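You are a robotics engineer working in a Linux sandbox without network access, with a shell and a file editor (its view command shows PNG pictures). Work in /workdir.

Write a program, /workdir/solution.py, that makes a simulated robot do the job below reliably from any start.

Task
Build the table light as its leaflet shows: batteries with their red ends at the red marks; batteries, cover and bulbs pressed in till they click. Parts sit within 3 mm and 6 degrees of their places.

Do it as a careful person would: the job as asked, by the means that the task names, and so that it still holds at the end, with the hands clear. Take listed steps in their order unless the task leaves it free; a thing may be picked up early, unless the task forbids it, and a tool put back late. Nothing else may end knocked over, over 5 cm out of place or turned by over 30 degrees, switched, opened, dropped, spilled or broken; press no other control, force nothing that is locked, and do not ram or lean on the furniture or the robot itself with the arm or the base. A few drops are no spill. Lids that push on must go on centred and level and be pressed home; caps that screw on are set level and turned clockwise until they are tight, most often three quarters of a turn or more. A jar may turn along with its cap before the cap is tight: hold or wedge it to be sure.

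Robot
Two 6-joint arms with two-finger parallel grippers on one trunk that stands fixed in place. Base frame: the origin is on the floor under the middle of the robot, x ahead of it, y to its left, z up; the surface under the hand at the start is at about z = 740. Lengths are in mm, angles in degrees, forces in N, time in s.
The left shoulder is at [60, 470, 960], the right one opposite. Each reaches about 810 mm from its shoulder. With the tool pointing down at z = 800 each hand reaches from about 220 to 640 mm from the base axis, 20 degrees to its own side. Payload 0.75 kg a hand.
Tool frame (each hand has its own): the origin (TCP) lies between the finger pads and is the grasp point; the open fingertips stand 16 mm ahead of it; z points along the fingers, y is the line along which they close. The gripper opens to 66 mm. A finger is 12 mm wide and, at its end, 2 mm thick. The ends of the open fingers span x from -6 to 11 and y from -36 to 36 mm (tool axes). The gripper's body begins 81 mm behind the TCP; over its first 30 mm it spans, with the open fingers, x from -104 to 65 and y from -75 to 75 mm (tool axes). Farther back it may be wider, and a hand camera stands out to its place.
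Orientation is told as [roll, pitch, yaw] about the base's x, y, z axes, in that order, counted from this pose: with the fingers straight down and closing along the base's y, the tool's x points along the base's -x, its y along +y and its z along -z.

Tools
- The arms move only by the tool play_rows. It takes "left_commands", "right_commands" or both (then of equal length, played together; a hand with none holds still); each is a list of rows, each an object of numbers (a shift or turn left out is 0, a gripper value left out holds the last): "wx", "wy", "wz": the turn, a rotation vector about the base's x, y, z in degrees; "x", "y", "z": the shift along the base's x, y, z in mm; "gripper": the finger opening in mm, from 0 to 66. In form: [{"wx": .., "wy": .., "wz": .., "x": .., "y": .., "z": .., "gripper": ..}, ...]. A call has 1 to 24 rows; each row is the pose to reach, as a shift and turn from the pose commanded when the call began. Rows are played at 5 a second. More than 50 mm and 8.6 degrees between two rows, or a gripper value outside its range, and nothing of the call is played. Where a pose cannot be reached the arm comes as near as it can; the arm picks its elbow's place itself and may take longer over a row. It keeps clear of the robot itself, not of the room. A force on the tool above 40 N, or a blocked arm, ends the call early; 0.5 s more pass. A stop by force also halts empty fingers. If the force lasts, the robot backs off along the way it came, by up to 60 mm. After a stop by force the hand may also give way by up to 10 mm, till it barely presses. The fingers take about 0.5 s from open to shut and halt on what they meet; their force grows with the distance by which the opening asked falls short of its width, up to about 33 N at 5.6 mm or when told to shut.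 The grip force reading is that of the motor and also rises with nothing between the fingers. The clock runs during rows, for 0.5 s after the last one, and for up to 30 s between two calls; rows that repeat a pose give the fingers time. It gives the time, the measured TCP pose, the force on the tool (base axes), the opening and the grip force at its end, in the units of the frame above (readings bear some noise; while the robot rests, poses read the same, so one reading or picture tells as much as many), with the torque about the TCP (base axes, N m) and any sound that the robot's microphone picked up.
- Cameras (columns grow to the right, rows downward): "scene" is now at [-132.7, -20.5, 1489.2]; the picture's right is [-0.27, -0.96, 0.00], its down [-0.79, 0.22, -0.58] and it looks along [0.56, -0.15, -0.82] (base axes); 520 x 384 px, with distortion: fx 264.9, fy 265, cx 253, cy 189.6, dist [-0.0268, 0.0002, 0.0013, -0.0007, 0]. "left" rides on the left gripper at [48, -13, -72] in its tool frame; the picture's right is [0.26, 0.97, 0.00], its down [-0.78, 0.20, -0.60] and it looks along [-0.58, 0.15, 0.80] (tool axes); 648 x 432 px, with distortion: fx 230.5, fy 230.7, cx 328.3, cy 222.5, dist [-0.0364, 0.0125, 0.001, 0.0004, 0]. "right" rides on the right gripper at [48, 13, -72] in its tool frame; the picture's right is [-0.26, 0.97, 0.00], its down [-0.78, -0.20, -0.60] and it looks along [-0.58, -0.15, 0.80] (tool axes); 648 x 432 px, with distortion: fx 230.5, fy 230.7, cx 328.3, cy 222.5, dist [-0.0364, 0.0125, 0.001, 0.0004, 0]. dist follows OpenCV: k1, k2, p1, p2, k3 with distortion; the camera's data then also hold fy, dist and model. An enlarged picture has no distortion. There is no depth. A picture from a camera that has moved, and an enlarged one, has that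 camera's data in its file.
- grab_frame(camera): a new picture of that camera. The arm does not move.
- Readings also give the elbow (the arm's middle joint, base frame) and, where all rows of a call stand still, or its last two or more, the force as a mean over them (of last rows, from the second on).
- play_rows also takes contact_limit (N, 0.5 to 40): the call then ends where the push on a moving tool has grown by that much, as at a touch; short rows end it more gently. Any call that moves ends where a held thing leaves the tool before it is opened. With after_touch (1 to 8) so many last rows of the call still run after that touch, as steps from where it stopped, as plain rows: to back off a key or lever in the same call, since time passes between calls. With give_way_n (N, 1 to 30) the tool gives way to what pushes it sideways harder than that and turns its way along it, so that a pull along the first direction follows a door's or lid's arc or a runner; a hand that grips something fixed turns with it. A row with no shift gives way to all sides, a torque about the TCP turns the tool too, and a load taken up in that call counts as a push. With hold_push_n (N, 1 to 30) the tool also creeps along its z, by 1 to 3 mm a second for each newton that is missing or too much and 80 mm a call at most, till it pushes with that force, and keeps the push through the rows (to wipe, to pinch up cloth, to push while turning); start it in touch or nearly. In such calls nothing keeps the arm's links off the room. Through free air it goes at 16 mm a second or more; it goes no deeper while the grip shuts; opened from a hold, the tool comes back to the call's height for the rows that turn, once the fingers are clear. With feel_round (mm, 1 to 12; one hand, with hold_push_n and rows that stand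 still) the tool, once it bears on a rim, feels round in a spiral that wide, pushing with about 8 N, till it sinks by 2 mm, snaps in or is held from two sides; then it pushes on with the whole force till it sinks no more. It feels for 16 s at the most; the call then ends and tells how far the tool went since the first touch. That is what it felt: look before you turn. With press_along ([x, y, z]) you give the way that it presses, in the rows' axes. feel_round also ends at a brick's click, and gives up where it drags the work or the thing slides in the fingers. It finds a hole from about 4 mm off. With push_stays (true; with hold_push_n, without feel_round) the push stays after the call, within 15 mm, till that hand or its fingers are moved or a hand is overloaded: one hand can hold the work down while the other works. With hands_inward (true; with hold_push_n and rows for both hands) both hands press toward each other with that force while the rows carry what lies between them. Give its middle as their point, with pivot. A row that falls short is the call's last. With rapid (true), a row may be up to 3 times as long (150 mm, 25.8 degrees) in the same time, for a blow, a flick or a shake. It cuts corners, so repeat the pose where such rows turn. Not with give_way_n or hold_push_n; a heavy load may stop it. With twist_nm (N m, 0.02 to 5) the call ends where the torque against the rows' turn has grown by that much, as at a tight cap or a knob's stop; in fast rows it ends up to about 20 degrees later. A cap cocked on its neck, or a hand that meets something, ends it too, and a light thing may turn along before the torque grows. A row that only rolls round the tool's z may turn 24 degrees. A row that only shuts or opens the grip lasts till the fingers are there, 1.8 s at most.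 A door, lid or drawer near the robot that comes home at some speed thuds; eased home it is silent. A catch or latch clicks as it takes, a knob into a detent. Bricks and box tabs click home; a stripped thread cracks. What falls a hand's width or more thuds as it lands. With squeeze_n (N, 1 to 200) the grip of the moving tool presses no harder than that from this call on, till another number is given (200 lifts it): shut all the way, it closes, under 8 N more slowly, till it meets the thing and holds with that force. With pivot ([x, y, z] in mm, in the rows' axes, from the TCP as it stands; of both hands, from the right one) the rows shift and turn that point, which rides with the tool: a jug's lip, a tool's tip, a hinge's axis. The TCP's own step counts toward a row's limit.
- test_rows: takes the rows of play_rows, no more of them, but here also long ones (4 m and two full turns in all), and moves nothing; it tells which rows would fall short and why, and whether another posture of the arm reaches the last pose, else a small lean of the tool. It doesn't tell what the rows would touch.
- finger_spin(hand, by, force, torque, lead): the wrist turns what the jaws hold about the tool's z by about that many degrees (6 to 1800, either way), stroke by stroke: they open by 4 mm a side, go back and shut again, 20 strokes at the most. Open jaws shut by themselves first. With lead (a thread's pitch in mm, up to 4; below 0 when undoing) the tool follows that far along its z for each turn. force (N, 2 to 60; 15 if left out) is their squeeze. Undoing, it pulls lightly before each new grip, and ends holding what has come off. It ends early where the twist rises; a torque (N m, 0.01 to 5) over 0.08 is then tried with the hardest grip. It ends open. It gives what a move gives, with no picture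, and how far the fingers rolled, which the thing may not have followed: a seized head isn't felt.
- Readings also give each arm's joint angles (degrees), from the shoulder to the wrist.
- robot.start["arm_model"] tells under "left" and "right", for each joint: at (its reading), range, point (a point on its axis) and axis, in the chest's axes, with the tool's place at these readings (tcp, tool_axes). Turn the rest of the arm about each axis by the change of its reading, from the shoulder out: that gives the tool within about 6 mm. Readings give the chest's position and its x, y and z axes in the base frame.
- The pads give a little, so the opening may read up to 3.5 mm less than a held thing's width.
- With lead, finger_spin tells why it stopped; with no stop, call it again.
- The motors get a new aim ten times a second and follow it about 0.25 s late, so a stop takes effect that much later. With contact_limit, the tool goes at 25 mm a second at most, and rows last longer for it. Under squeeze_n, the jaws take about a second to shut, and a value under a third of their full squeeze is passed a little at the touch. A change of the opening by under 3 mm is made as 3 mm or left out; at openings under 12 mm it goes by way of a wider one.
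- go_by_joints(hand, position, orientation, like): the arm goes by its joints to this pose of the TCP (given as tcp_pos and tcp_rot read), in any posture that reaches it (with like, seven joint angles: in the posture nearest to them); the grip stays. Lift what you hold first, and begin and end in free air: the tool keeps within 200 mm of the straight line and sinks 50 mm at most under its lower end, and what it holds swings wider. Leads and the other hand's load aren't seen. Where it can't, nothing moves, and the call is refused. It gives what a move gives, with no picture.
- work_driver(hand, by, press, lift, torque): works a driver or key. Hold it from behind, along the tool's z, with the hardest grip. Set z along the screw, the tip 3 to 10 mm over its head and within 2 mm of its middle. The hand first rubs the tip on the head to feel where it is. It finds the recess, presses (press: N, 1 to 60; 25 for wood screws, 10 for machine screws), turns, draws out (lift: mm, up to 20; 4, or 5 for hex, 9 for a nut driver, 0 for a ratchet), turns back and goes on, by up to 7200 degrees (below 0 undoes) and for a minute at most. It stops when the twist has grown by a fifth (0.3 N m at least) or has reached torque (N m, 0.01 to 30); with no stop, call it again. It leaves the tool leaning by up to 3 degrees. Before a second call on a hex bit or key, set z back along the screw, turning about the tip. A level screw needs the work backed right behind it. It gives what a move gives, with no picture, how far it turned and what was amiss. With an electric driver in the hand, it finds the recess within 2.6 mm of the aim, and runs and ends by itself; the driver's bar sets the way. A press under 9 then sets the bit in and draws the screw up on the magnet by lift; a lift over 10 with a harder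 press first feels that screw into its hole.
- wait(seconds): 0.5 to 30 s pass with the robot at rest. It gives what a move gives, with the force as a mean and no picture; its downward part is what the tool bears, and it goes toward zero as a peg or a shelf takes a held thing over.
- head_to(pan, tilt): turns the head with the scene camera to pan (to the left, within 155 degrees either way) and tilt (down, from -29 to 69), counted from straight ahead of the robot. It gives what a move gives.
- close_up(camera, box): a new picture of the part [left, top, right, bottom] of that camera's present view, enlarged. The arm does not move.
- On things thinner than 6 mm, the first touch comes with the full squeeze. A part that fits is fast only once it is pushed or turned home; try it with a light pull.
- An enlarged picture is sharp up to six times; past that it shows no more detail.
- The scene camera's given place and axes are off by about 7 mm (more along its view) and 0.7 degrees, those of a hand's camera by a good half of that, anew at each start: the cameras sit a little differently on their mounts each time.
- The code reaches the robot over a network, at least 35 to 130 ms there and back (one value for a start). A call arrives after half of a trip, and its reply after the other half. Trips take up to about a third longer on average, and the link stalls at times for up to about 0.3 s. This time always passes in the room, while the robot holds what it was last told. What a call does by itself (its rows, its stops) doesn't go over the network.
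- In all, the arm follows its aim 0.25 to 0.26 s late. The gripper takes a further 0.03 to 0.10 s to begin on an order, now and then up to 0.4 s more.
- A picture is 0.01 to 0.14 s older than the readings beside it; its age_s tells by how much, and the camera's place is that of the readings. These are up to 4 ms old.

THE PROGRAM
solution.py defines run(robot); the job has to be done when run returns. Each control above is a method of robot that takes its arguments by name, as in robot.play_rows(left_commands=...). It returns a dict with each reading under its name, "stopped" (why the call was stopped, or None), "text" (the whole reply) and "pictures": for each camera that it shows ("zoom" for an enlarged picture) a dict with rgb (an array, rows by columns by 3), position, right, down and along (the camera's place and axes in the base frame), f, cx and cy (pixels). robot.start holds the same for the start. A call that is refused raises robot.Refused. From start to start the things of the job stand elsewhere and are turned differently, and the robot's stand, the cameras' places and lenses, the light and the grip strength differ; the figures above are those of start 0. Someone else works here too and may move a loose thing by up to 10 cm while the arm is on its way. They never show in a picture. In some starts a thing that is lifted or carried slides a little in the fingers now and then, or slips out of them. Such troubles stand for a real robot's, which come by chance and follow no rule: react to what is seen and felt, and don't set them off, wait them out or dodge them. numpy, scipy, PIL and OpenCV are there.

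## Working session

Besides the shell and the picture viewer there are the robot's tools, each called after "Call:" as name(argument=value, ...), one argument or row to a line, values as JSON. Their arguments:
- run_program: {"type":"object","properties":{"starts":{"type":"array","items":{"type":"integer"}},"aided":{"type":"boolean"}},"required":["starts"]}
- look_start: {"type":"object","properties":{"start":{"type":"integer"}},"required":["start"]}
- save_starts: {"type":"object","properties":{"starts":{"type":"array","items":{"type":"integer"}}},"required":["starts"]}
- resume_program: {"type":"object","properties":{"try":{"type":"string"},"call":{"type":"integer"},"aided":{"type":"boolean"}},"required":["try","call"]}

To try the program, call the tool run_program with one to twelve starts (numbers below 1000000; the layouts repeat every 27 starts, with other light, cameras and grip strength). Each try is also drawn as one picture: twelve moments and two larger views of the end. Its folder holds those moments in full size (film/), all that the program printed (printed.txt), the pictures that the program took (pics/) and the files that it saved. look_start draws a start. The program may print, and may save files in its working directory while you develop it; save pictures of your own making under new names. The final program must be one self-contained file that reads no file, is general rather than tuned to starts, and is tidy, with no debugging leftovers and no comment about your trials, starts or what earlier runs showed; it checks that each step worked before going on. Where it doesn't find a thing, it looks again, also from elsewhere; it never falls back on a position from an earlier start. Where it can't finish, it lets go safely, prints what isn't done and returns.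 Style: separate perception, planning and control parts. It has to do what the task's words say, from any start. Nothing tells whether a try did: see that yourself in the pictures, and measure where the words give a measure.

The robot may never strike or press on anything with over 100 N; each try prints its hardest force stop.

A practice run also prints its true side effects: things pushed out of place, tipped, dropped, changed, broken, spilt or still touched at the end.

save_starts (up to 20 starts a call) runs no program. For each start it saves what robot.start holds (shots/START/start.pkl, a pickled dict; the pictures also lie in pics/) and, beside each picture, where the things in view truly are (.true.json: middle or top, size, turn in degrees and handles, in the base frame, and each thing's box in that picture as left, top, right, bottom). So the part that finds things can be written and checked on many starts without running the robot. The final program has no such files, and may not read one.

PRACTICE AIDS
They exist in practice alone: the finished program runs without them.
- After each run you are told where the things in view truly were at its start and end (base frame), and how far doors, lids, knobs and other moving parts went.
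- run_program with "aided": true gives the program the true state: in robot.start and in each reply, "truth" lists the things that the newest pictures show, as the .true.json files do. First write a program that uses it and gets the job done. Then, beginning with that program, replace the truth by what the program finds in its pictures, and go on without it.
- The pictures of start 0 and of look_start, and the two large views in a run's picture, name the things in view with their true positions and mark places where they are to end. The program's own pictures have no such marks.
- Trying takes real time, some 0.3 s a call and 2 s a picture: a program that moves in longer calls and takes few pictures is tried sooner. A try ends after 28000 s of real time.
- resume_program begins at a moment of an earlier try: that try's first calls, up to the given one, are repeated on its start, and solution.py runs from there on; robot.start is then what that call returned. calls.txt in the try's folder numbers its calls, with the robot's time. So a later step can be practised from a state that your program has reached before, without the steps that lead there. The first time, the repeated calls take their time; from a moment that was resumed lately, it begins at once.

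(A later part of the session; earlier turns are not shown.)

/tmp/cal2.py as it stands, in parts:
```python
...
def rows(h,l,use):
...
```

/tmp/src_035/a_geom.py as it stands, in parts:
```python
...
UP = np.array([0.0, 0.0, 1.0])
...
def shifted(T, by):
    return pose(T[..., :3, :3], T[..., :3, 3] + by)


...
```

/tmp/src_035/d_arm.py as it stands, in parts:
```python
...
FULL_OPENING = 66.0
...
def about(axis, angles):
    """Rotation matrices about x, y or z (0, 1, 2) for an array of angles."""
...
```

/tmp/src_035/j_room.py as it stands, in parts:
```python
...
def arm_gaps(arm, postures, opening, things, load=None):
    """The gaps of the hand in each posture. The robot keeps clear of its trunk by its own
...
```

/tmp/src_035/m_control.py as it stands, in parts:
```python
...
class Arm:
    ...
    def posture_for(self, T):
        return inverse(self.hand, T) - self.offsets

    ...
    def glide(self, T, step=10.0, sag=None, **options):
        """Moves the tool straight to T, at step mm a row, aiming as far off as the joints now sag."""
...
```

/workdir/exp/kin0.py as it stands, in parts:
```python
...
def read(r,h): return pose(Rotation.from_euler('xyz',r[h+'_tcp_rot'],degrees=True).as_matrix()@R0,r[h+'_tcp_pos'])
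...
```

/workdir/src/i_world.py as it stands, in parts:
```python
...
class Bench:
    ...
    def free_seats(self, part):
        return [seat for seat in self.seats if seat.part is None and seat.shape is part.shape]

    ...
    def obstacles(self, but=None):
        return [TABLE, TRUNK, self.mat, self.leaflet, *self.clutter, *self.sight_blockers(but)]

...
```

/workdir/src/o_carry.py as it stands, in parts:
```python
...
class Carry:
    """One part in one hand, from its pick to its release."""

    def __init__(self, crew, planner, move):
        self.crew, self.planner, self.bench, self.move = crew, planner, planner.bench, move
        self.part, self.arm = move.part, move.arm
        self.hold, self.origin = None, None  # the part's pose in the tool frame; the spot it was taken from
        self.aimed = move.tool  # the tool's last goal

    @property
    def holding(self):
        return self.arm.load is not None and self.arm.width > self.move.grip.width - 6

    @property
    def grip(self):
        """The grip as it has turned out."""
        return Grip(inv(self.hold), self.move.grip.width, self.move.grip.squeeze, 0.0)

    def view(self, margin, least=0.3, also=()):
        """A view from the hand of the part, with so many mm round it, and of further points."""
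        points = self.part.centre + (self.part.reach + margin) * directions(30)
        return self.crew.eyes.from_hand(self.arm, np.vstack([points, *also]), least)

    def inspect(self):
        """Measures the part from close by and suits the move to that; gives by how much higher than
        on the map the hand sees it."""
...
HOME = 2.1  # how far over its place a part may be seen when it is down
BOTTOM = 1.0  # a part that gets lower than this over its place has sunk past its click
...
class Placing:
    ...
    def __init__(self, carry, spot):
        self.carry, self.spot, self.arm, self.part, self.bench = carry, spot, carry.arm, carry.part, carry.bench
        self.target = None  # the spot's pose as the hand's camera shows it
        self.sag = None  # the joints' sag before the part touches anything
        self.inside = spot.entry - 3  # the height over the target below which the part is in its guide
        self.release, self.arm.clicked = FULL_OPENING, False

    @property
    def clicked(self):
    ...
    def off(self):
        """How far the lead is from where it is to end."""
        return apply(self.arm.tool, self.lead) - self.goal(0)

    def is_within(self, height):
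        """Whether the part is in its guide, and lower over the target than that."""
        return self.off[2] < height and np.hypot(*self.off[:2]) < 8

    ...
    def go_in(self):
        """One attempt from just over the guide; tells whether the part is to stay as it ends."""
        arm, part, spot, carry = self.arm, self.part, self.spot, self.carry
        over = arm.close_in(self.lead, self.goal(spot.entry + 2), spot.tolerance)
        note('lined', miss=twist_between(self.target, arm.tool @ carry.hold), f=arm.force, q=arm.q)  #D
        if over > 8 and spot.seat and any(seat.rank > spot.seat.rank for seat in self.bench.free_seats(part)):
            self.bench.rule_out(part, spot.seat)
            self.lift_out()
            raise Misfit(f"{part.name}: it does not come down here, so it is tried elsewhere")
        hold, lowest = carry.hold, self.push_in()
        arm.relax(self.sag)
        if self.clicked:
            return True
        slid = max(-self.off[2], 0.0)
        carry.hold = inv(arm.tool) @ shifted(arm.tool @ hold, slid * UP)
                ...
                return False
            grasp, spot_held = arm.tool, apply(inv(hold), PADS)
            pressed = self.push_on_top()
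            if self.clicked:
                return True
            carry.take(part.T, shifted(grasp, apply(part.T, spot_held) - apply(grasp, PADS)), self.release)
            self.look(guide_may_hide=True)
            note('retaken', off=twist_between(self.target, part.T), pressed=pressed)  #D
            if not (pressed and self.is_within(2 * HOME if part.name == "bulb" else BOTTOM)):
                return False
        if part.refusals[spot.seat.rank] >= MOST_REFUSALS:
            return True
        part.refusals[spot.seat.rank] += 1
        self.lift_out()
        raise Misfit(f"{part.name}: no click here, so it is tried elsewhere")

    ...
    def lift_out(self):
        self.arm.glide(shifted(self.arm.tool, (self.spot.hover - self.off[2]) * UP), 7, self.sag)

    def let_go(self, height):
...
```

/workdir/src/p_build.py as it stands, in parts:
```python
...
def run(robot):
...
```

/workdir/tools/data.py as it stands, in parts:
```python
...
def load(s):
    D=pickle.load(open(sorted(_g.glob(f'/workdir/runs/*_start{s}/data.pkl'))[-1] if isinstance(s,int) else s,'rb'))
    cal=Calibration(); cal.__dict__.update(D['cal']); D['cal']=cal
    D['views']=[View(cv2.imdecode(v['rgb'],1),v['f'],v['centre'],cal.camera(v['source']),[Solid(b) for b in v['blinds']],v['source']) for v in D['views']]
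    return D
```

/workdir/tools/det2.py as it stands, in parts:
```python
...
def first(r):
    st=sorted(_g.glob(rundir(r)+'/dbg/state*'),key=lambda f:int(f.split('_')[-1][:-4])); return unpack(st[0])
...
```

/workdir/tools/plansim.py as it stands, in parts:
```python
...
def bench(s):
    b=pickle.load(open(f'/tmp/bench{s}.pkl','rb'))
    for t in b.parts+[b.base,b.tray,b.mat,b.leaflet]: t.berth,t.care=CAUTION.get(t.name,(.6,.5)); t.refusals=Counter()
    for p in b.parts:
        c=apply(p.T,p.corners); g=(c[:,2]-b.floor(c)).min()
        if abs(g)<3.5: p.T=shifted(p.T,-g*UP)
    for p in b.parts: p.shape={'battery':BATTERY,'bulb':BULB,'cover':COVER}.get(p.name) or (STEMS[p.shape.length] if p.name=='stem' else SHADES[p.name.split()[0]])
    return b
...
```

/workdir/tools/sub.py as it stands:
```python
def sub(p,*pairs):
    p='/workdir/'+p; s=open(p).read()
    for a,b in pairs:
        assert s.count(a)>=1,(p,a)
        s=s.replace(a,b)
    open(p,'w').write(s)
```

```bash
cd /workdir && python3 - <<'E'
import pickle,numpy as np
c=pickle.load(open('/workdir/runs/036_start115/dbg/calls.pkl','rb'))
print([type(x) for x in c],[len(x) for x in c]); print(str(c)[:600])
E
grep -n "calls.pkl" -B12 -A3 exp/dog.py | head -50
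cat > tools/tops2.py <<'E'
"""bulb top presses: evidence vs truth (did the same bulb later click at this rank)"""
import glob,re,sys
for f in sorted(sum((glob.glob(f'/workdir/runs/{b}_start*/log.txt') for b in sys.argv[1:]),[])):
    L=open(f).read().split('\n'); part=None; cur=None; rows=[]
    for l in L:
        m=re.search(r'MOVE part=(\w+)',l)
        if m: part=m.group(1); rows.append('MOVE') if part=='bulb' else None
        if part!='bulb': continue
        if ' lined ' in l: cur=dict(n=l.split()[0],p=[],t=[],snap=None,se=None,re=None,stage='grip'); rows.append(cur)
        if cur is None: continue
        if ' press N' in l: cur['p'].append(re.search(r'miss=\[(.*?)\]',l).group(1).split()[2])
        if ' seated ' in l: cur['se']=re.search(r'off=\[(.*?)\]',l).group(1).split()[2]
        if ' topfrom ' in l: cur['stage']='top'
        if ' top N' in l: cur['t'].append(re.search(r'off=\[(.*?)\]',l).group(1).split()[2])
        if ' retaken ' in l: cur['re']=re.search(r'off=\[(.*?)\]',l).group(1).split()[2]; cur['stage']='after'
        if 'heard' in l and 'snap' in l: cur['snap']=cur['stage']
    out=[]
    for r in rows:
        if r=='MOVE': out.append('\n  *'); continue
        if r['p']: out.append(f"[{r['n']} p{','.join(r['p'][-2:])} s{r['se']} t{','.join(r['t'])} r{r['re']} {r['snap'] or ''}]".replace(' sNone','').replace(' t rNone','').replace(' rNone',''))
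    for line in ''.join(out).split('\n'):
        if ' t' in line: print(f.split('/')[-2].replace('_start','_'),line)
E
python3 tools/tops2.py 033 034 035 036
```

```text
29-    if tag[0]=='~':
30-        with open('dbg/data.pkl','ab') as f: pickle.dump((n,tag,d),f)
31-        return
32-    with open('log.txt','a') as f: print(f"{n} c{_N['calls']} {_N['t']:.0f}s {tag} "+' '.join(f'{k}={_fmt(v)}' for k,v in d.items() if not isinstance(v,str) or v),file=f)
33-    if view is not None: open(f'dbg/{n:04d}_{tag}.pkl','wb').write(_pack(dict(view=view,things=list(things),others=list(others),d=d)))
34-def checkpoint(b): open(f"dbg/state_{_N['calls']}.pkl",'wb').write(_pack(b))
35-class _Rec:
36-    def __init__(s,r): s._r=r; s.start=r.start; s.Refused=r.Refused
37-    def __getattr__(s,k):
38-        f=getattr(s._r,k)
39-        def g(**a):
40-            r=f(**a); _N['calls']+=1; _N['t']=r.get('time',_N['t'])
41:            with open('dbg/calls.pkl','ab') as h: pickle.dump((_N['calls'],k,a,{x:y for x,y in r.items() if x!='pictures'}),h)
42-            if r.get('stopped'): note('STOP',why=r['stopped'],text=r['text'])
43-            return r
44-        return g
033_33   *[492 p1.0,0.6 s0.7 ][520 p2.4,2.0 s3.2 t-3.1,-5.3 top]
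033_33   *[572 p0.7,0.7 s1.2 t-3.5,-4.9,-5.4 r0.7 ][626 p1.0,0.9 s0.9 ][654 p2.0,1.1 grip]
033_33   *[690 p0.6,0.5 s2.1 t-1.7,-2.1,-2.1 r0.3 ][737 p1.3,-0.1 grip]
033_33   *[847 p3.0,2.8 s3.3 t-2.4,-4.4 top]
033_37   *[699 p3.7,3.5 s3.6 t-2.0,-3.2,-3.8 r0.8 ]
033_38   *[617 p0.6,0.0 s0.7 ][643 p0.8,-0.0 s1.6 t-3.4,-5.1,-6.1 r0.4 ][692 p1.7,0.5 grip]
033_38   *[729 p0.7,0.5 s0.6 ][757 p1.0,0.7 s1.6 t-0.8,-1.7,-1.9 r2.5 ][806 p0.2,-1.7 s1.0 t-3.1,-5.2,-6.0 r0.1 ][858 p1.3,-0.0 grip]
033_39   *[641 p2.4,2.5 s3.0 t-2.4,-4.0 top]
033_52   *[588 p0.8,-1.3 s0.4 ][613 p1.7,1.2 s2.3 t-3.1,-5.9 top]
033_55   *[584 p1.6,1.6 s1.1 t-2.8,-4.2,-4.6 r1.1 ][638 p3.0,1.0 grip]
033_55   *[683 p1.0,0.7 s1.4 t-1.9,-2.5,-3.8 top]
033_63   *[576 p0.5,-3.1 s0.3 t-3.4,-5.0,-5.7 r0.5 ][625 p1.4,-0.7 grip]
033_69   *[608 p0.6,-0.3 s1.5 t-3.2,-4.9,-5.6 ]
033_69   *[663 p0.8,-0.0 s1.6 t-1.9,-2.0,-2.2 r1.0 ][709 p4.3,3.4 grip]
033_69   *[809 p0.4,-0.3 s1.3 t-2.1,-2.6,-2.7 r1.1 ][858 p2.1,0.9 grip]
033_74   *[569 p0.3,0.1 s0.3 ][591 p0.2,0.3 s0.3 ][617 p1.3,1.1 s1.5 t-2.2,-3.2 top]
033_74   *[665 p0.1,0.3 s0.4 ][686 p1.1,0.9 s1.7 t-2.3,-4.1,-5.7 top]
033_74   *[764 p0.2,0.1 s0.2 ][787 p1.3,1.0 s1.4 t-3.2,-4.8,-6.2 top]
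033_77   *[460 p0.6,-0.9 s0.6 ][483 p0.6,-1.0 s0.5 ][507 p1.5,1.3 s1.8 t-4.4,-6.6 top]
033_77   *[915 p2.9,2.5 s3.9 t-1.7,-2.7 top]
033_85   *[595 p1.2,-1.0 s0.8 t-4.0,-5.2,-5.5 r0.9 ][641 p2.1,1.1 grip]
033_85   *[678 p0.1,0.1 s0.8 ][703 p1.4,1.3 s1.0 t-3.6,-5.4,-5.8 r1.1 ][822 p2.5,1.7 grip]
033_85   *[860 p2.5,2.2 s0.7 t-2.3,-2.2,-2.2 r0.7 ][911 p2.3,0.7 s2.1 t-3.3,-5.6 top]
034_49   *[650 p0.9,0.9 s1.0 t-4.0,-5.2,-6.2 r0.8 ][709 p2.0,1.7 s2.2 t-5.2,-6.8,-7.0 r6.5 ][771 p-0.2,-0.8 ]
034_49   *[835 p0.4,0.3 s1.4 t-1.6,-1.7,-1.9 r0.5 ][880 p1.6,0.8 grip]
034_49   *[1092 p0.7,0.5 s0.4 ][1114 p1.7,1.3 s1.8 t-3.1,-5.9 top]
034_49   *[1195 p1.7,0.9 s1.8 t-5.1,-9.0,-9.4 r2.8 ][1244 p2.4,1.0 grip]
034_51   *[598 p1.0,1.0 s0.7 ][643 p1.1,1.1 s0.9 t-1.5,-1.8,-1.9 r1.1 ][694 p1.6,0.5 grip]
034_51   *[730 p0.6,0.4 s1.2 t-1.6,-1.9,-2.0 r0.6 ][781 p0.6,0.0 s0.6 ][805 p1.8,0.8 grip]
034_54   *[539 p0.6,-2.3 s0.5 ][564 p0.5,0.2 s0.6 ][592 p1.5 s1.8 t-6.8,-8.6,-9.8 top]
034_56   *[537 p1.2,1.3 s0.5 t-1.9,-2.8,-3.3 ]
034_94   *[853 p0.7,0.6 s2.1 t-3.6,-5.8 top]
034_98   *[500 p0.5,0.4 s1.0 t-3.3,-5.0,-6.0 ]
034_98   *[557 p1.1,0.8 s0.3 t-3.6,-4.8,-5.8 r1.3 ][627 p2.7,0.8 s1.8 t-1.5,-1.8,-1.9 r1.6 ][672 p3.7,2.3 grip]
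034_98   *[708 p0.2,-0.1 s0.3 ][730 p2.0,1.7 s2.6 t-1.8,-3.1 top]
034_98   *[853 p1.6,1.2 s2.6 t-3.1,-5.9,-7.0 r1.9 ][906 p0.5,0.2 s0.9 t-2.5,-5.1,-6.0 r0.9 ][957 p2.3,2.0 grip]
035_73   *[558 p1.7,1.4 s1.9 t-3.6,-5.0,-5.5 r2.2 ][603 p1.5,1.0 s2.6 t-3.9,-5.8 top]
035_73   *[656 p1.2,1.0 s1.0 t-3.7,-5.5,-6.4 r0.8 ][704 p1.9,1.6 s2.7 t-6.2,-8.4,-15.2 top]
035_73   *[752 p3.0,2.9 s3.5 t-4.1,-5.3,-5.9 r3.4 ][806 p3.2,2.9 s4.0 t-4.0,-5.2,-6.6 top]
035_75   *[650 p0.2,0.0 s0.7 ][678 p0.3,0.1 s3.2 t-2.8,-3.2,-3.5 r0.6 ][724 p1.3,0.0 grip]
035_75   *[943 p1.3,1.0 s2.0 t-1.9,-6.1 top]
035_76   *[597 p1.1,-0.4 s0.7 t-4.0,-5.8,-6.8 r0.8 ][652 p2.3,1.1 grip]
035_76   *[695 p1.0,-2.0 s1.8 t-4.0 r0.8 ][762 p1.9,-1.0 grip]
035_78   *[653 p0.8,0.8 s0.7 ][679 p0.7,0.6 s0.6 ][709 p3.1,2.1 s1.7 t-1.7,-2.7,-3.0 r1.9 ][776 p0.5,0.5 s0.9 t-3.0,-4.4,-4.9 r0.6 ][848 p1.0,1.0 s1.4 t-2.8,-3.8,-4.4 r0.6 ][905 p2.1 s1.7 t-3.6,-5.9 top]
035_79   *[521 p0.6,0.4 s1.7 t-3.3,-4.5,-4.5 r0.4 ][568 p0.7,0.4 s1.1 t-3.0,-4.5,-5.3 r0.5 ][616 p2.0,-0.0 grip]
035_83   *[497 p0.4,-1.5 s1.0 t-2.0,-2.0,-2.0 r0.7 ][546 p1.7,0.8 grip]
035_91   *[545 p2.5,2.5 s0.8 t-3.7,-4.5,-4.8 r0.8 ][593 p3.1,2.3 grip]
035_99   *[653 p0.4,-7.7 s2.4 t-2.3,-2.6,-2.8 r0.6 ][701 p1.4,-0.2 grip]
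035_99   *[742 p0.4,-2.2 s0.2 t-1.5,-1.8,-2.0 r-0.0 ][788 p1.5,-0.9 grip]
036_105   *[558 p1.0,1.0 s0.9 t-3.1,-4.2,-4.6 r0.9 ][605 p0.6,0.4 s1.1 t-2.5,-3.5,-4.3 r0.6 ][656 p2.4,1.3 grip]
036_105   *[753 p1.6,1.6 s1.7 t-3.4,-3.8,-4.1 r1.4 ]
036_106   *[859 p0.7,0.6 s1.3 t-1.5,-2.0,-2.3 r0.3 ][913 p1.7,1.0 s2.0 t-3.2,-6.5 top]
036_106   *[989 p1.8,1.4 s1.8 t-2.2,-3.3 top]
036_106   *[1088 p2.0,1.7 s1.8 t-1.3,-2.5 top]
036_108   *[611 p1.2,0.8 s0.7 t-1.6,-2.1,-2.5 r0.8 ][667 p0.5,0.2 s3.8 t-2.7,-4.3,-4.8 r0.7 ][719 p2.4,1.2 grip]
036_109   *[538 p0.8,0.6 s0.4 ][563 p0.4,0.3 s0.3 ][589 p2.2,1.9 s2.3 t-1.7,-3.2 top]
036_109   *[680 p1.3,1.1 s0.9 t-2.3,-6.7,-7.4 r0.5 ][729 p2.2,1.9 s3.5 t-3.5,-5.1,-6.7 top]
036_109   *[850 p1.4,1.3 s2.9 t-4.4,-5.9,-6.8 r0.3 ][926 p2.5,2.1 grip]
036_109   *[972 p1.8,1.4 s1.4 t-3.2,-4.9,-6.6 top]
036_110   *[500 p1.1,-1.6 s0.7 t-2.0,-1.8,-1.7 r0.7 ][548 p1.9,-2.5 grip]
036_113   *[520 p1.2,1.2 s0.9 t-4.8,-5.9,-6.2 r0.9 ][565 p2.5,1.3 grip]
036_113   *[634 p1.1,1.0 s0.5 t-2.2,-3.2,-3.6 r1.0 ][683 p2.0,1.3 grip]
036_115   *[447 p2.3,2.0 s2.6 t-2.0,-3.3,-3.8 r2.4 ][502 p1.1,0.8 s1.2 t-1.3,-2.1,-2.2 r1.5 after]
036_115   *[574 p0.6,0.3 s1.6 t-3.3,-5.2,-6.2 r0.6 ][620 p0.3,0.2 s0.9 ][710 p2.0,0.9 grip]
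036_115   *[904 p0.3,0.1 s0.6 t-2.5,-4.2,-5.2 r0.4 ][951 p0.5,0.2 s0.5 t-2.3,-3.1,-3.5 r0.4 ][1002 p-0.1,-0.4 s0.5 t-2.2,-2.8,-3.3 r0.5 ]Traceback (most recent call last):
  File "<stdin>", line 3, in <module>
TypeError: object of type 'int' has no len()
```

```bash
cd /workdir && cat > tools/calls.py <<'E'
"""calls.py RUN C0 C1 HAND: readings per call"""
import pickle,sys,numpy as np
def calls(run):
    a,b=run.split('_'); out={}
    with open(f'/workdir/runs/{a}_start{b}/dbg/calls.pkl','rb') as f:
        while True:
            try: n,k,args,r=pickle.load(f); out[n]=(k,args,r)
            except EOFError: return out
if __name__=='__main__':
    c=calls(sys.argv[1]); h=sys.argv[4]
    for n in range(int(sys.argv[2]),int(sys.argv[3])+1):
        k,a,r=c[n]
        t=' '.join(f"{x['name'][:12]}{np.round(x.get('middle'),0)}" for x in r.get('truth',[]) if x.get('middle') is not None and len(sys.argv)>5 and any(w in x['name'] for w in sys.argv[5:]))
        print(n,k[:6],len(a.get(h+'_commands',[])),r.get(h+'_tcp_pos'),r.get(h+'_ft_force'),r.get(h+'_width'),r.get('heard',''),t)
E
python3 tools/calls.py 036_115 419 430 left; python3 tools/calls.py 036_115 460 465 left; grep -l "heard what=pop" runs/0*/log.txt | tr '\n' ' '; grep -c "does not come down" runs/03[3-6]*/log.txt | grep -v ":0"
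```

```text
419 play_r 6 [357.7, -20.8, 915.9] [-0.1, -0.5, -2.8] 13.7  
420 play_r 14 [305.4, -11.7, 897.6] [0.7, -0.6, 1.7] 13.7  
421 close_ 0 None None None  
422 play_r 3 [308.5, -12.7, 884.7] [-3.2, 6.6, 0.7] 13.7  
423 close_ 0 None None None  
424 play_r 3 [309.3, -13.6, 884.1] [1.9, -3.2, 0.2] 13.7  
425 play_r 2 [306.4, -9.1, 873.3] [0.6, -1.3, 1.2] 13.7  
426 play_r 2 [307.0, -9.8, 869.3] [-0.1, 0.8, 1.6] 13.7  
427 play_r 2 [307.6, -10.3, 867.4] [-2.8, 6.8, 0.3] 13.7  
428 play_r 2 [308.2, -10.9, 870.7] [-1.7, 6.2, -1.4] 13.7  
429 play_r 2 [308.0, -11.0, 870.1] [0.4, -2.3, 0.3] 13.7  
430 play_r 2 [307.8, -11.4, 867.3] [1.6, -2.6, 0.7] 13.7  
460 play_r 3 [308.5, -10.4, 863.4] [-1.2, 4.6, 0.1] 13.7  
461 close_ 0 None None None  
462 play_r 6 [308.3, -10.6, 891.3] [0.4, -0.7, -3.3] 13.7 snap 
463 play_r 3 [308.8, -11.0, 893.1] [0.0, -1.1, -2.8] 28.6  
464 play_r 6 [309.2, -11.3, 924.3] [0.0, -0.6, -3.4] 28.6  
465 play_r 13 [478.8, 387.4, 813.3] [4.9, 0.3, -2.6] 65.7  
runs/030_start44/log.txt 
```

```bash
cd /workdir && cat > /tmp/e.py <<'E'
exec(open('/workdir/tools/sub.py').read())
sub('src/o_carry.py',
("""        self.release, self.arm.clicked = FULL_OPENING, False

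""","""        self.silences = 0  # how often a press on the part's top has brought no click
        self.release, self.arm.clicked = FULL_OPENING, False

"""),
("""    @property
    def lead(self):
""","""    @property
    def may_belong_higher(self):
        \"\"\"Whether a seat of a higher rank is free for the part, which then may catch at that height.\"\"\"
        seat = self.spot.seat
        return seat is not None and any(other.rank > seat.rank for other in self.bench.free_seats(self.part))

    @property
    def lead(self):
"""),
("""        if over > 8 and spot.seat and any(seat.rank > spot.seat.rank for seat in self.bench.free_seats(part)):
""","""        if over > 8 and self.may_belong_higher:
"""),
("""            if not (pressed and self.is_within(2 * HOME if part.name == "bulb" else BOTTOM)):
                return False
""","""            self.silences += pressed
            down = BOTTOM if part.name != "bulb" else 1.5 if self.silences < 2 else 2 * HOME
            if not (pressed and self.is_within(down)):
                return False
"""),
("""        self.arm.glide(shifted(self.arm.tool, (self.spot.hover - self.off[2]) * UP), 7, self.sag)
""","""        \"\"\"Lifts the part out of its guide; one that might catch on the way up goes aside first.\"\"\"
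        arm, spot = self.arm, self.spot
        if self.may_belong_higher and self.off[2] < spot.entry + 5:
            arm.glide(shifted(arm.tool, (spot.entry + 5 - self.off[2]) * UP), 7, self.sag)
            tools = shifted(arm.tool, 7 * about(2, np.arange(0, 360, 45))[:, 0])
            room = arm_gaps(arm, arm.posture_for(tools), arm.width, self.bench.obstacles(but=self.part))
            arm.glide(tools[room.min(axis=1).argmax()], 7, self.sag)
        arm.glide(shifted(arm.tool, (spot.hover - self.off[2]) * UP), 7, self.sag)
"""))
E
python3 /tmp/e.py; cat src/j_room.py | sed -n 1,137p; sed -n 1,176p src/k_plan.py; ls runs/036_start103/dbg/state_* | sort -t_ -k3 -n | tail -6; cat tools/st.py
```

```text
# ======================================================================================
# Planning, part 1: the room, and ways through it
# ======================================================================================

FAR = 40.0
WRIST_RADIUS = 36.0
SKIN_PADS = np.r_[np.zeros(2 * len(FINGER_SKIN)), np.full(len(HAND_SKIN), 6.0)]  # the hand's body is known less well
TRANSIT_ROOM = 18.0


def block(name, xs, ys, zs, T=np.eye(4), berth=0.0, care=1.0):
    return Thing(name, Blocks([], plain=[(xs, ys, zs)]), T, berth, care)


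TABLE = block("table", (-200, 1200), (-1200, 1200), (TABLE_Z - 100, TABLE_Z), berth=-1.5, care=0.3)
ARM_MOUNTS = [((0, front), (y - half, y + half), (858, top))
              for y in (-470, 470) for front, half, top in ((142, 72, 925), (110, 55, 990))]
TRUNK = Thing("trunk", Blocks([], plain=[((-300, 181), (-620, 620), (700, 858)), *ARM_MOUNTS]), np.eye(4), 1.0, 0.3)


def arm_points(arm, postures, opening, load=None):
    """Points over the hand, its wrist and a load (given in the tool frame) for each posture,
    and how far each point is to stay from things."""
    elbow, wrist, _, T = links(arm.hand, postures + arm.offsets)
    skin, pads = gripper_skin(opening), SKIN_PADS
    if load is not None:
        skin, pads = np.vstack([skin, load]), np.r_[pads, np.zeros(len(load))]
    forearm = wrist[:, None] + np.linspace(0, 0.6, 6)[:, None] * (elbow - wrist)[:, None]
    return np.concatenate([apply(T, skin), forearm], axis=1), np.r_[pads, np.full(6, WRIST_RADIUS)]


def gaps(points, pads, things):
    """For each set of points and each thing, the room between them beyond the thing's berth."""
    room = np.full((len(points), len(things)), FAR)
    lo, hi = points.min(axis=1) - WRIST_RADIUS, points.max(axis=1) + WRIST_RADIUS
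    for k, thing in enumerate(things):
        corners = apply(thing.T, thing.corners)
        near_lo, near_hi = corners.min(axis=0) - FAR - thing.berth, corners.max(axis=0) + FAR + thing.berth
        sets = np.flatnonzero(np.all((hi > near_lo) & (lo < near_hi), axis=1))
        if len(sets):
            part = points[sets]
            i, j = np.nonzero(np.all((part > near_lo) & (part < near_hi), axis=2))
            np.minimum.at(room[:, k], sets[i], thing.distance(part[i, j]) - pads[j] - thing.berth)
    return room


def arm_gaps(arm, postures, opening, things, load=None):
    """The gaps of the hand in each posture. The robot keeps clear of its trunk by its own
    readings, so that gap is also taken as the robot reckons it."""
    room = gaps(*arm_points(arm, postures, opening, load), things)
    if TRUNK in things:
        said = apply(forward(arm.hand, postures), gripper_skin(opening)[..., 2 * len(FINGER_SKIN) - 40:, :])
        k = things.index(TRUNK)
        room[:, k] = np.minimum(room[:, k], gaps(said, np.full(said.shape[1], 3.0), [TRUNK])[:, 0])
    return room


def crowding(room, things):
    """What it costs to come so near to the things; without bound where one would be touched."""
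    care = np.array([thing.care for thing in things])
    cost = (care * np.exp(-np.maximum(room, 0) / 5.0)).sum(axis=1)
    return np.where(room.min(axis=1) < 0, np.inf, cost)


def in_steps(hand, postures, mm, degrees):
    """The path through the postures, straight in the joints, cut into steps no longer than given."""
    path = [np.asarray(postures[0], float)]
    for a, b in zip(postures, postures[1:]):
        fine = np.linspace(a, b, 41)
        T = forward(hand, fine)
        shift = np.linalg.norm(np.diff(T[:, :3, 3], axis=0), axis=1) / mm
        trace = np.einsum("nij,nij->n", T[1:, :3, :3], T[:-1, :3, :3])
        turn = np.degrees(np.arccos(np.clip((trace - 1) / 2, -1, 1))) / degrees
        swing = np.abs(b - a).max() / 40 / (1.5 * degrees)
        done = np.r_[0, np.cumsum(np.maximum(np.maximum(shift, turn), swing) + 1e-9)]
        marks = np.linspace(0, done[-1], int(np.ceil(done[-1])) + 1)[1:]
        path += [a + (b - a) * share for share in np.interp(marks, done, np.linspace(0, 1, 41))]


def raised(arm, q, height):
    """The posture with the tool so much higher, drawn in if the arm is too short for that."""
    T = arm.tool_at(q)
    inward = unit((SHOULDER[arm.hand] - T[:3, 3]) * [1, 1, 0])
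    for share in (0.0, 0.25, 0.5, -0.3):
        higher = arm.posture_for(shifted(T, height * (UP + share * inward)))
        if joint_room(higher) > -3 and np.abs(higher - q).max() < 20 + 0.25 * height:
            return higher
    return q - [0, height / 9, 0, 0, 0, 0]


def route(arm, goal, things, opening, load=None):
    """Postures that lead from the arm's to the goal, and the least room along them."""
    def room_along(postures):
        path = in_steps(arm.hand, postures, 12, 4)
        return arm_gaps(arm, path, opening, things, load).min(axis=1), path

    start, best = arm.q, (-np.inf, None)
    ends = arm_gaps(arm, np.array([start, goal]), opening, things, load).min(axis=1)
    lifts = [(0, 0), (0, 50), (50, 0), (50, 50), (50, 110), (110, 50), (110, 110), (180, 180)]
    ways = [[start, raised(arm, start, a), raised(arm, goal, b), goal] for a, b in lifts]
    ways.append([start, raised(arm, start, 130), READY, raised(arm, goal, 130), goal])
    for way in ways:
        way = [q for i, q in enumerate(way) if i == 0 or np.abs(q - way[i - 1]).max() > 0.05]
        if len(way) < 2:
            return [goal], ends.min()
        room, path = room_along(way)
        gone = np.r_[0, np.cumsum(np.linalg.norm(np.diff(forward(arm.hand, path)[:, :3, 3], axis=0), axis=1))]
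        wanted = np.minimum(ends[0] + 0.12 * gone, ends[1] + 0.12 * (gone[-1] - gone)) - 2
        spare = (room - np.minimum(wanted, TRANSIT_ROOM)).min()
        if spare > best[0]:
            best = (spare, way[1:], room.min())
        if spare >= 0:
            break
    return best[1:]


def viewpoints(arm, target, distance, lean):
    """Postures from which the hand's camera sees the target from above, leaning by up to so much."""
    sight = unit([-0.2, -0.05 * SIDE[arm.hand], 1.0])
    R = np.array([rot(tilt * about(2, around)[0]) @ about(2, roll) @ TOOL_DOWN
                  for tilt in np.linspace(0, lean, 3) for around in range(0, 360, 45 if tilt else 360)
                  for roll in range(0, 360, 24)])
    q = arm.posture_for(pose(R, target - R @ (arm.mount[:3, 3] + distance * sight)))
    return q[joint_room(q) > 6]


def in_sight(arm, postures, points, opening):
    """For each posture, which of the points the hand's camera sees past its fingers."""
    local = apply(inv(arm.tool_at(postures) @ arm.mount), points)
    slopes = local[..., :2] / np.maximum(local[..., 2:], 1.0)
    seen = (np.abs(slopes[..., 0]) < 0.95) & (slopes[..., 1] > -0.93) & (slopes[..., 1] < 0.4)
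    for blind in finger_blinds(arm.mount, opening):
        seen[seen] = ~blind.hides(local[seen], np.zeros(3), 0.0)
    return seen


# ======================================================================================
# Planning, part 2: how to hold a part, and with which arm to move it
# ======================================================================================

HOVER = 45.0
PADS = np.array([PAD_X, 0.0, 10.0])  # where the pads meet a part, in the tool frame
PICK_GAPS = {6.0: 0.0, 3.0: 0.6, 1.5: 2.2}  # room beside each pad, and what it costs
PUT_GAPS = {7.0: 0.0, 3.0: 0.3}
# A cover that lies too far off is gripped askew: by these leans and turns, with this room beside the pads.
SKEWS, SKEW_GAPS = [(6, 8), (12, 16), (18, 16), (24, 20)], {6.0: 1.0, 12.0: 1.2}
RELAY_COST = 2.5
FULL_SQUEEZE = 200.0


class Grip:
    """A way to hold a part: the tool's pose T in its frame, and the width between the pads."""

    def __init__(self, T, width, squeeze, cost):
        self.T, self.width, self.squeeze, self.cost = T, width, squeeze, cost


def grips_across(width, spot, depth, squeeze, costs):
    """Grips along the part's y, one for each tilt; at a tilt above 0 the camera is low. The pads
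    meet the spot depth mm ahead of the TCP, a thin part that lies with their lower corner."""
    grips = []
    for tilt, cost in costs.items():
        R = about(1, -tilt) @ TOOL_DOWN
        corner = 2.6 * np.sign(tilt) * np.cos(np.radians(tilt)) * (abs(tilt) > 35 and width < 20)
        grips.append(Grip(pose(R, spot - R @ (PAD_X - corner, 0, depth)), width, squeeze, cost))
    return grips


def grips_endwise(length, depth, squeeze, cost):
    turns = [np.array([[0, 0, 1], [side, 0, 0], [0, side, 0]]) for side in (-1, 1)]
    return [Grip(pose(R, length / 2 * UP - R @ (PAD_X, 0, depth)), length, squeeze, cost) for R in turns]


def either_way(costs, extra=0.0):
    return {side * tilt: cost + extra * (side < 0) for tilt, cost in costs.items() for side in (1, -1)}


def grips_for(thing):
    if thing.name == "stem":
        dish = thing.shape.length - 16.5
        return (grips_across(39.0, dish * UP, 8.0, FULL_SQUEEZE, {
                    5: 0.4, 15: 0.1, 25: 0, 35: 0.1, 43: 0.3, 50: 0.4, 57: 0.5, 65: 0.8, 75: 1.1, 90: 1.2,
                    -15: 1.0, -55: 1.2, -65: 1.2, -75: 1.3, -90: 1.3})
                + grips_across(14.8, (PEG + dish) / 2 * UP, 10.0, FULL_SQUEEZE,
                               either_way({75: 1.3, 90: 1.2, 105: 1.2, 120: 1.3, 135: 1.5})))
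    if thing.name == "bulb":
        return (grips_across(15.0, 24.5 * UP, 11.2, FULL_SQUEEZE, {
                    10: 0, 30: 0, 45: 0.2, 55: 0, 62: 0.05, 70: 0.2, 80: 0.5, 90: 0.9, -45: 0.7, -60: 0.6,
                    -70: 0.7, -80: 0.9, -90: 0.9, **either_way({105: 1, 120: 1, 135: 1.2})})
                + grips_across(13.4, 12.0 * UP, 11.6, 15, either_way({70: 1.6, 90: 1.5, 110: 1.6}))
                + grips_endwise(BULB.length, 12.5, 12, 1.0))
    if thing.name == "battery":
        return (grips_across(14.0, 24.5 * UP, 11.2, FULL_SQUEEZE,
                             either_way({90 + lean: (lean / 45) ** 2 for lean in range(-50, 51, 10)}))
                + [grip for z in (9.0, 40.0) for grip in grips_across(14.0, z * UP, 11.2, FULL_SQUEEZE, either_way({90: 1.2}))]
                + grips_endwise(BATTERY_WITH_NUB, 12.0, 20, 0.5))
    if thing.name == "cover":
        return grips_across(29.0, 13 * UP, 9.0, FULL_SQUEEZE, {tilt: (tilt / 45) ** 2 for tilt in range(-45, 46, 9)})
    if thing.name == "base":
        width, height = (29.0, 41) if thing.shape is COVERED_BASE else (21.9, 37)
        return [grip for x in (0, -49, 49) for grip in grips_across(
            width, np.array([x, HOLDER_Y, height]), 13.0, FULL_SQUEEZE,
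            {tilt: (tilt / 60) ** 2 + abs(x) / 40 for tilt in range(-50, 51, 10)})]
    return grips_across(37.5, 28 * UP, 9.0, 12, {
        0: 0.1, 10: 0, 20: 0, 30: 0.15, 40: 0.4, 50: 0.9, 65: 1.2, 80: 1.6, -12: 0.4, -25: 0.7, -40: 0.85, -55: 1.2})


def spins(shape, step):
    """The turns about its z that leave a part looking the same."""
    return pose(about(2, np.arange(0, 360, step if isinstance(shape, Turned) else 180)))


def skewed(lean, turn):
    """The poses, in a cover's frame, that are off by these angles and still let a grip square it."""
    skews = [twist_pose(np.array([0, 0, lean / 6, side * lean, 0, way * turn]), 13 * UP)
             for side in (-1, 1) for way in (-1, 0, 1)]
    return (np.array(skews)[:, None] @ spins(COVER, 180)).reshape(-1, 4, 4)


def levelled(shape, T):
    """The pose of a part that looks as it does at T, with its y level if it is round."""
    if not isinstance(shape, Turned):
        return T
    return on_axis(T[:3, 3], T[:3, 2]) @ pose(about(2, np.degrees(np.arctan2(T[1, 2], T[0, 2]))))


def lying(shape):
    """The pose in which a round part lies on the plane z = 0, its middle over the origin."""
    z, r = np.array([spot for profile, _ in shape.pieces for spot in profile], float).T
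    rise = np.radians(np.arange(0, 25, 0.25))[:, None]
    heights = (r * np.cos(rise) - (z - shape.length / 2) * np.sin(rise)).max(axis=1)
    axis = np.array([np.cos(rise[heights.argmin(), 0]), 0, np.sin(rise[heights.argmin(), 0])])
    return on_axis(heights.min() * UP - shape.length / 2 * axis, axis)


def strain(q, leeway=0.0):
    """What it costs to work in a posture: near its limits an arm is hard to set finely."""
    room = np.minimum(q - JOINT_LOW, JOINT_HIGH - q)
    cost = np.exp(-np.maximum(room, 0) / 7).sum(axis=-1) + 0.25 * (q[..., 3] / 90) ** 2
    cost += 2.5 * np.exp(-np.maximum(q[..., 2] - JOINT_LOW[2], 0) / 7)  # a stretched arm has no reach to spare
    return np.where(room.min(axis=-1) > 2 - 0.4 * leeway, cost, np.inf)


def way_in(T):
    """The way up from tool poses that keeps a part midway between the fingers."""
    across = T[..., :3, 1]
    return unit(UP - across * across[..., 2:])


def pose_costs(arm, tools, openings, things=None, hover=HOVER, leeway=0.0):
    """What it costs to come down to each tool pose from hover mm above. The room counts only
    where things are given, and is taken as larger by the leeway."""
    costs = np.full(tools.shape[:-2], np.inf)
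    level = (np.abs(tools[..., 2, 1]) < 0.55) & (tools[..., 2, 2] < 0.05)
    tools, openings = tools[level], np.broadcast_to(openings, level.shape)[level]
    low, high = (arm.posture_for(shifted(tools, height * way_in(tools))) for height in (0, hover))
    cost = 2 * tools[:, 2, 1] ** 2 + (strain(low, leeway) + strain(high, leeway)) / 2
    cost[np.abs(high - low).max(axis=1) > 14 + hover / 4] = np.inf
    for miss in arm.misses:
        cost += np.exp(-(((tools - miss)[:, :3] / (0.5, 0.5, 0.5, 25)) ** 2).sum(axis=(1, 2)))
    for share in (0, 0.1, 0.28, 0.6, 1) if things else ():
        left = np.flatnonzero(np.isfinite(cost))
        if len(left):
            room = arm_gaps(arm, low[left] + share * (high - low)[left], openings[left], things)
            if share == 0.1:  # off the ground, what room there is lies beside the fingers
                cost[left] += 2 * np.exp(-np.maximum(room.min(axis=1) + leeway, 0))
            else:
                cost[left] += crowding(room + leeway, things) / (1 + 6 * share)
    costs[level] = cost
    return costs


class Reach:
    """For each grip of a part at the pose T: an arm's best tool pose there, the opening, and the
    cost. Gaps tell what each room beside the pads costs; turns, how a grip may be turned on the part."""

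    def __init__(self, arm, shape, T, grips, gaps, things, hover=HOVER, leeway=0.0, turns=None):
        turns = spins(shape, 10) if turns is None else turns
        tools = levelled(shape, T) @ turns @ np.array([grip.T for grip in grips])[:, None]
        self.costs, self.openings = np.full(len(grips), np.inf), np.zeros(len(grips))
        self.tools = tools[:, 0].copy()
        things = [*things, Thing("itself", shape, T, berth=-0.5, care=0.0)]
        for gap, extra in gaps.items():
            openings = np.minimum(np.array([grip.width for grip in grips]) + 2 * gap, FULL_OPENING)
            asked = np.flatnonzero(self.costs > extra + 0.4)
            costs = pose_costs(arm, tools[asked], openings[asked, None], things, hover, leeway) + extra
            for i, cost in zip(asked, costs):
                if cost.min() < self.costs[i]:
                    self.costs[i], self.tools[i], self.openings[i] = cost.min(), tools[i, cost.argmin()], openings[i]


def approaches(steps):
    """For each seat: the usual tool poses for filling it, in the base's frame, and what each costs
    among the parts that are in place by then."""
    parts = {seat: Thing(seat.name, seat.shape, seat.T) for step in steps for seat in step}
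    turns = {seat: (number, -seat.rank, parts[seat].top[2]) for number, step in enumerate(steps) for seat in step}
    found = {}
    for seat in parts:
        grips = [grip for grip in grips_for(seat) if grip.cost < (0.4 if seat.name == "stem" else 0.9)
                 and grip.width < 45 and (seat.name != "bulb" or grip.T[2, 2] > -0.6)]
        tools = levelled(seat.shape, seat.T) @ spins(seat.shape, 20) @ np.array([grip.T for grip in grips])[:, None]
        which, spin = np.nonzero((np.abs(tools[..., 2, 1]) < 0.1) & (tools[..., 2, 2] < 0))
        tools, grips = tools[which, spin], [grips[i] for i in which]
        things = [parts[other] for other in parts if other is not seat and turns[other] <= turns[seat]]
        skins = apply(tools, gripper_skin(np.array([grip.width + 6 for grip in grips])))
        tightness = np.minimum(crowding(gaps(skins, SKIN_PADS, things), things), 3.0) if things else 0.0
        found[seat] = tools, tightness + np.array([grip.cost for grip in grips])
    return found


runs/036_start103/dbg/state_590.pkl
runs/036_start103/dbg/state_618.pkl
runs/036_start103/dbg/state_662.pkl
runs/036_start103/dbg/state_722.pkl
runs/036_start103/dbg/state_810.pkl
runs/036_start103/dbg/state_898.pkl
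exec(open('/workdir/tools/show.py').read().replace("__name__=='__main__'","False"))
def state(r,n):
    b=unpack(f'{rundir(r)}/dbg/state_{n}.pkl'); b.planner.approaches=approaches(b.steps)
    return b
```

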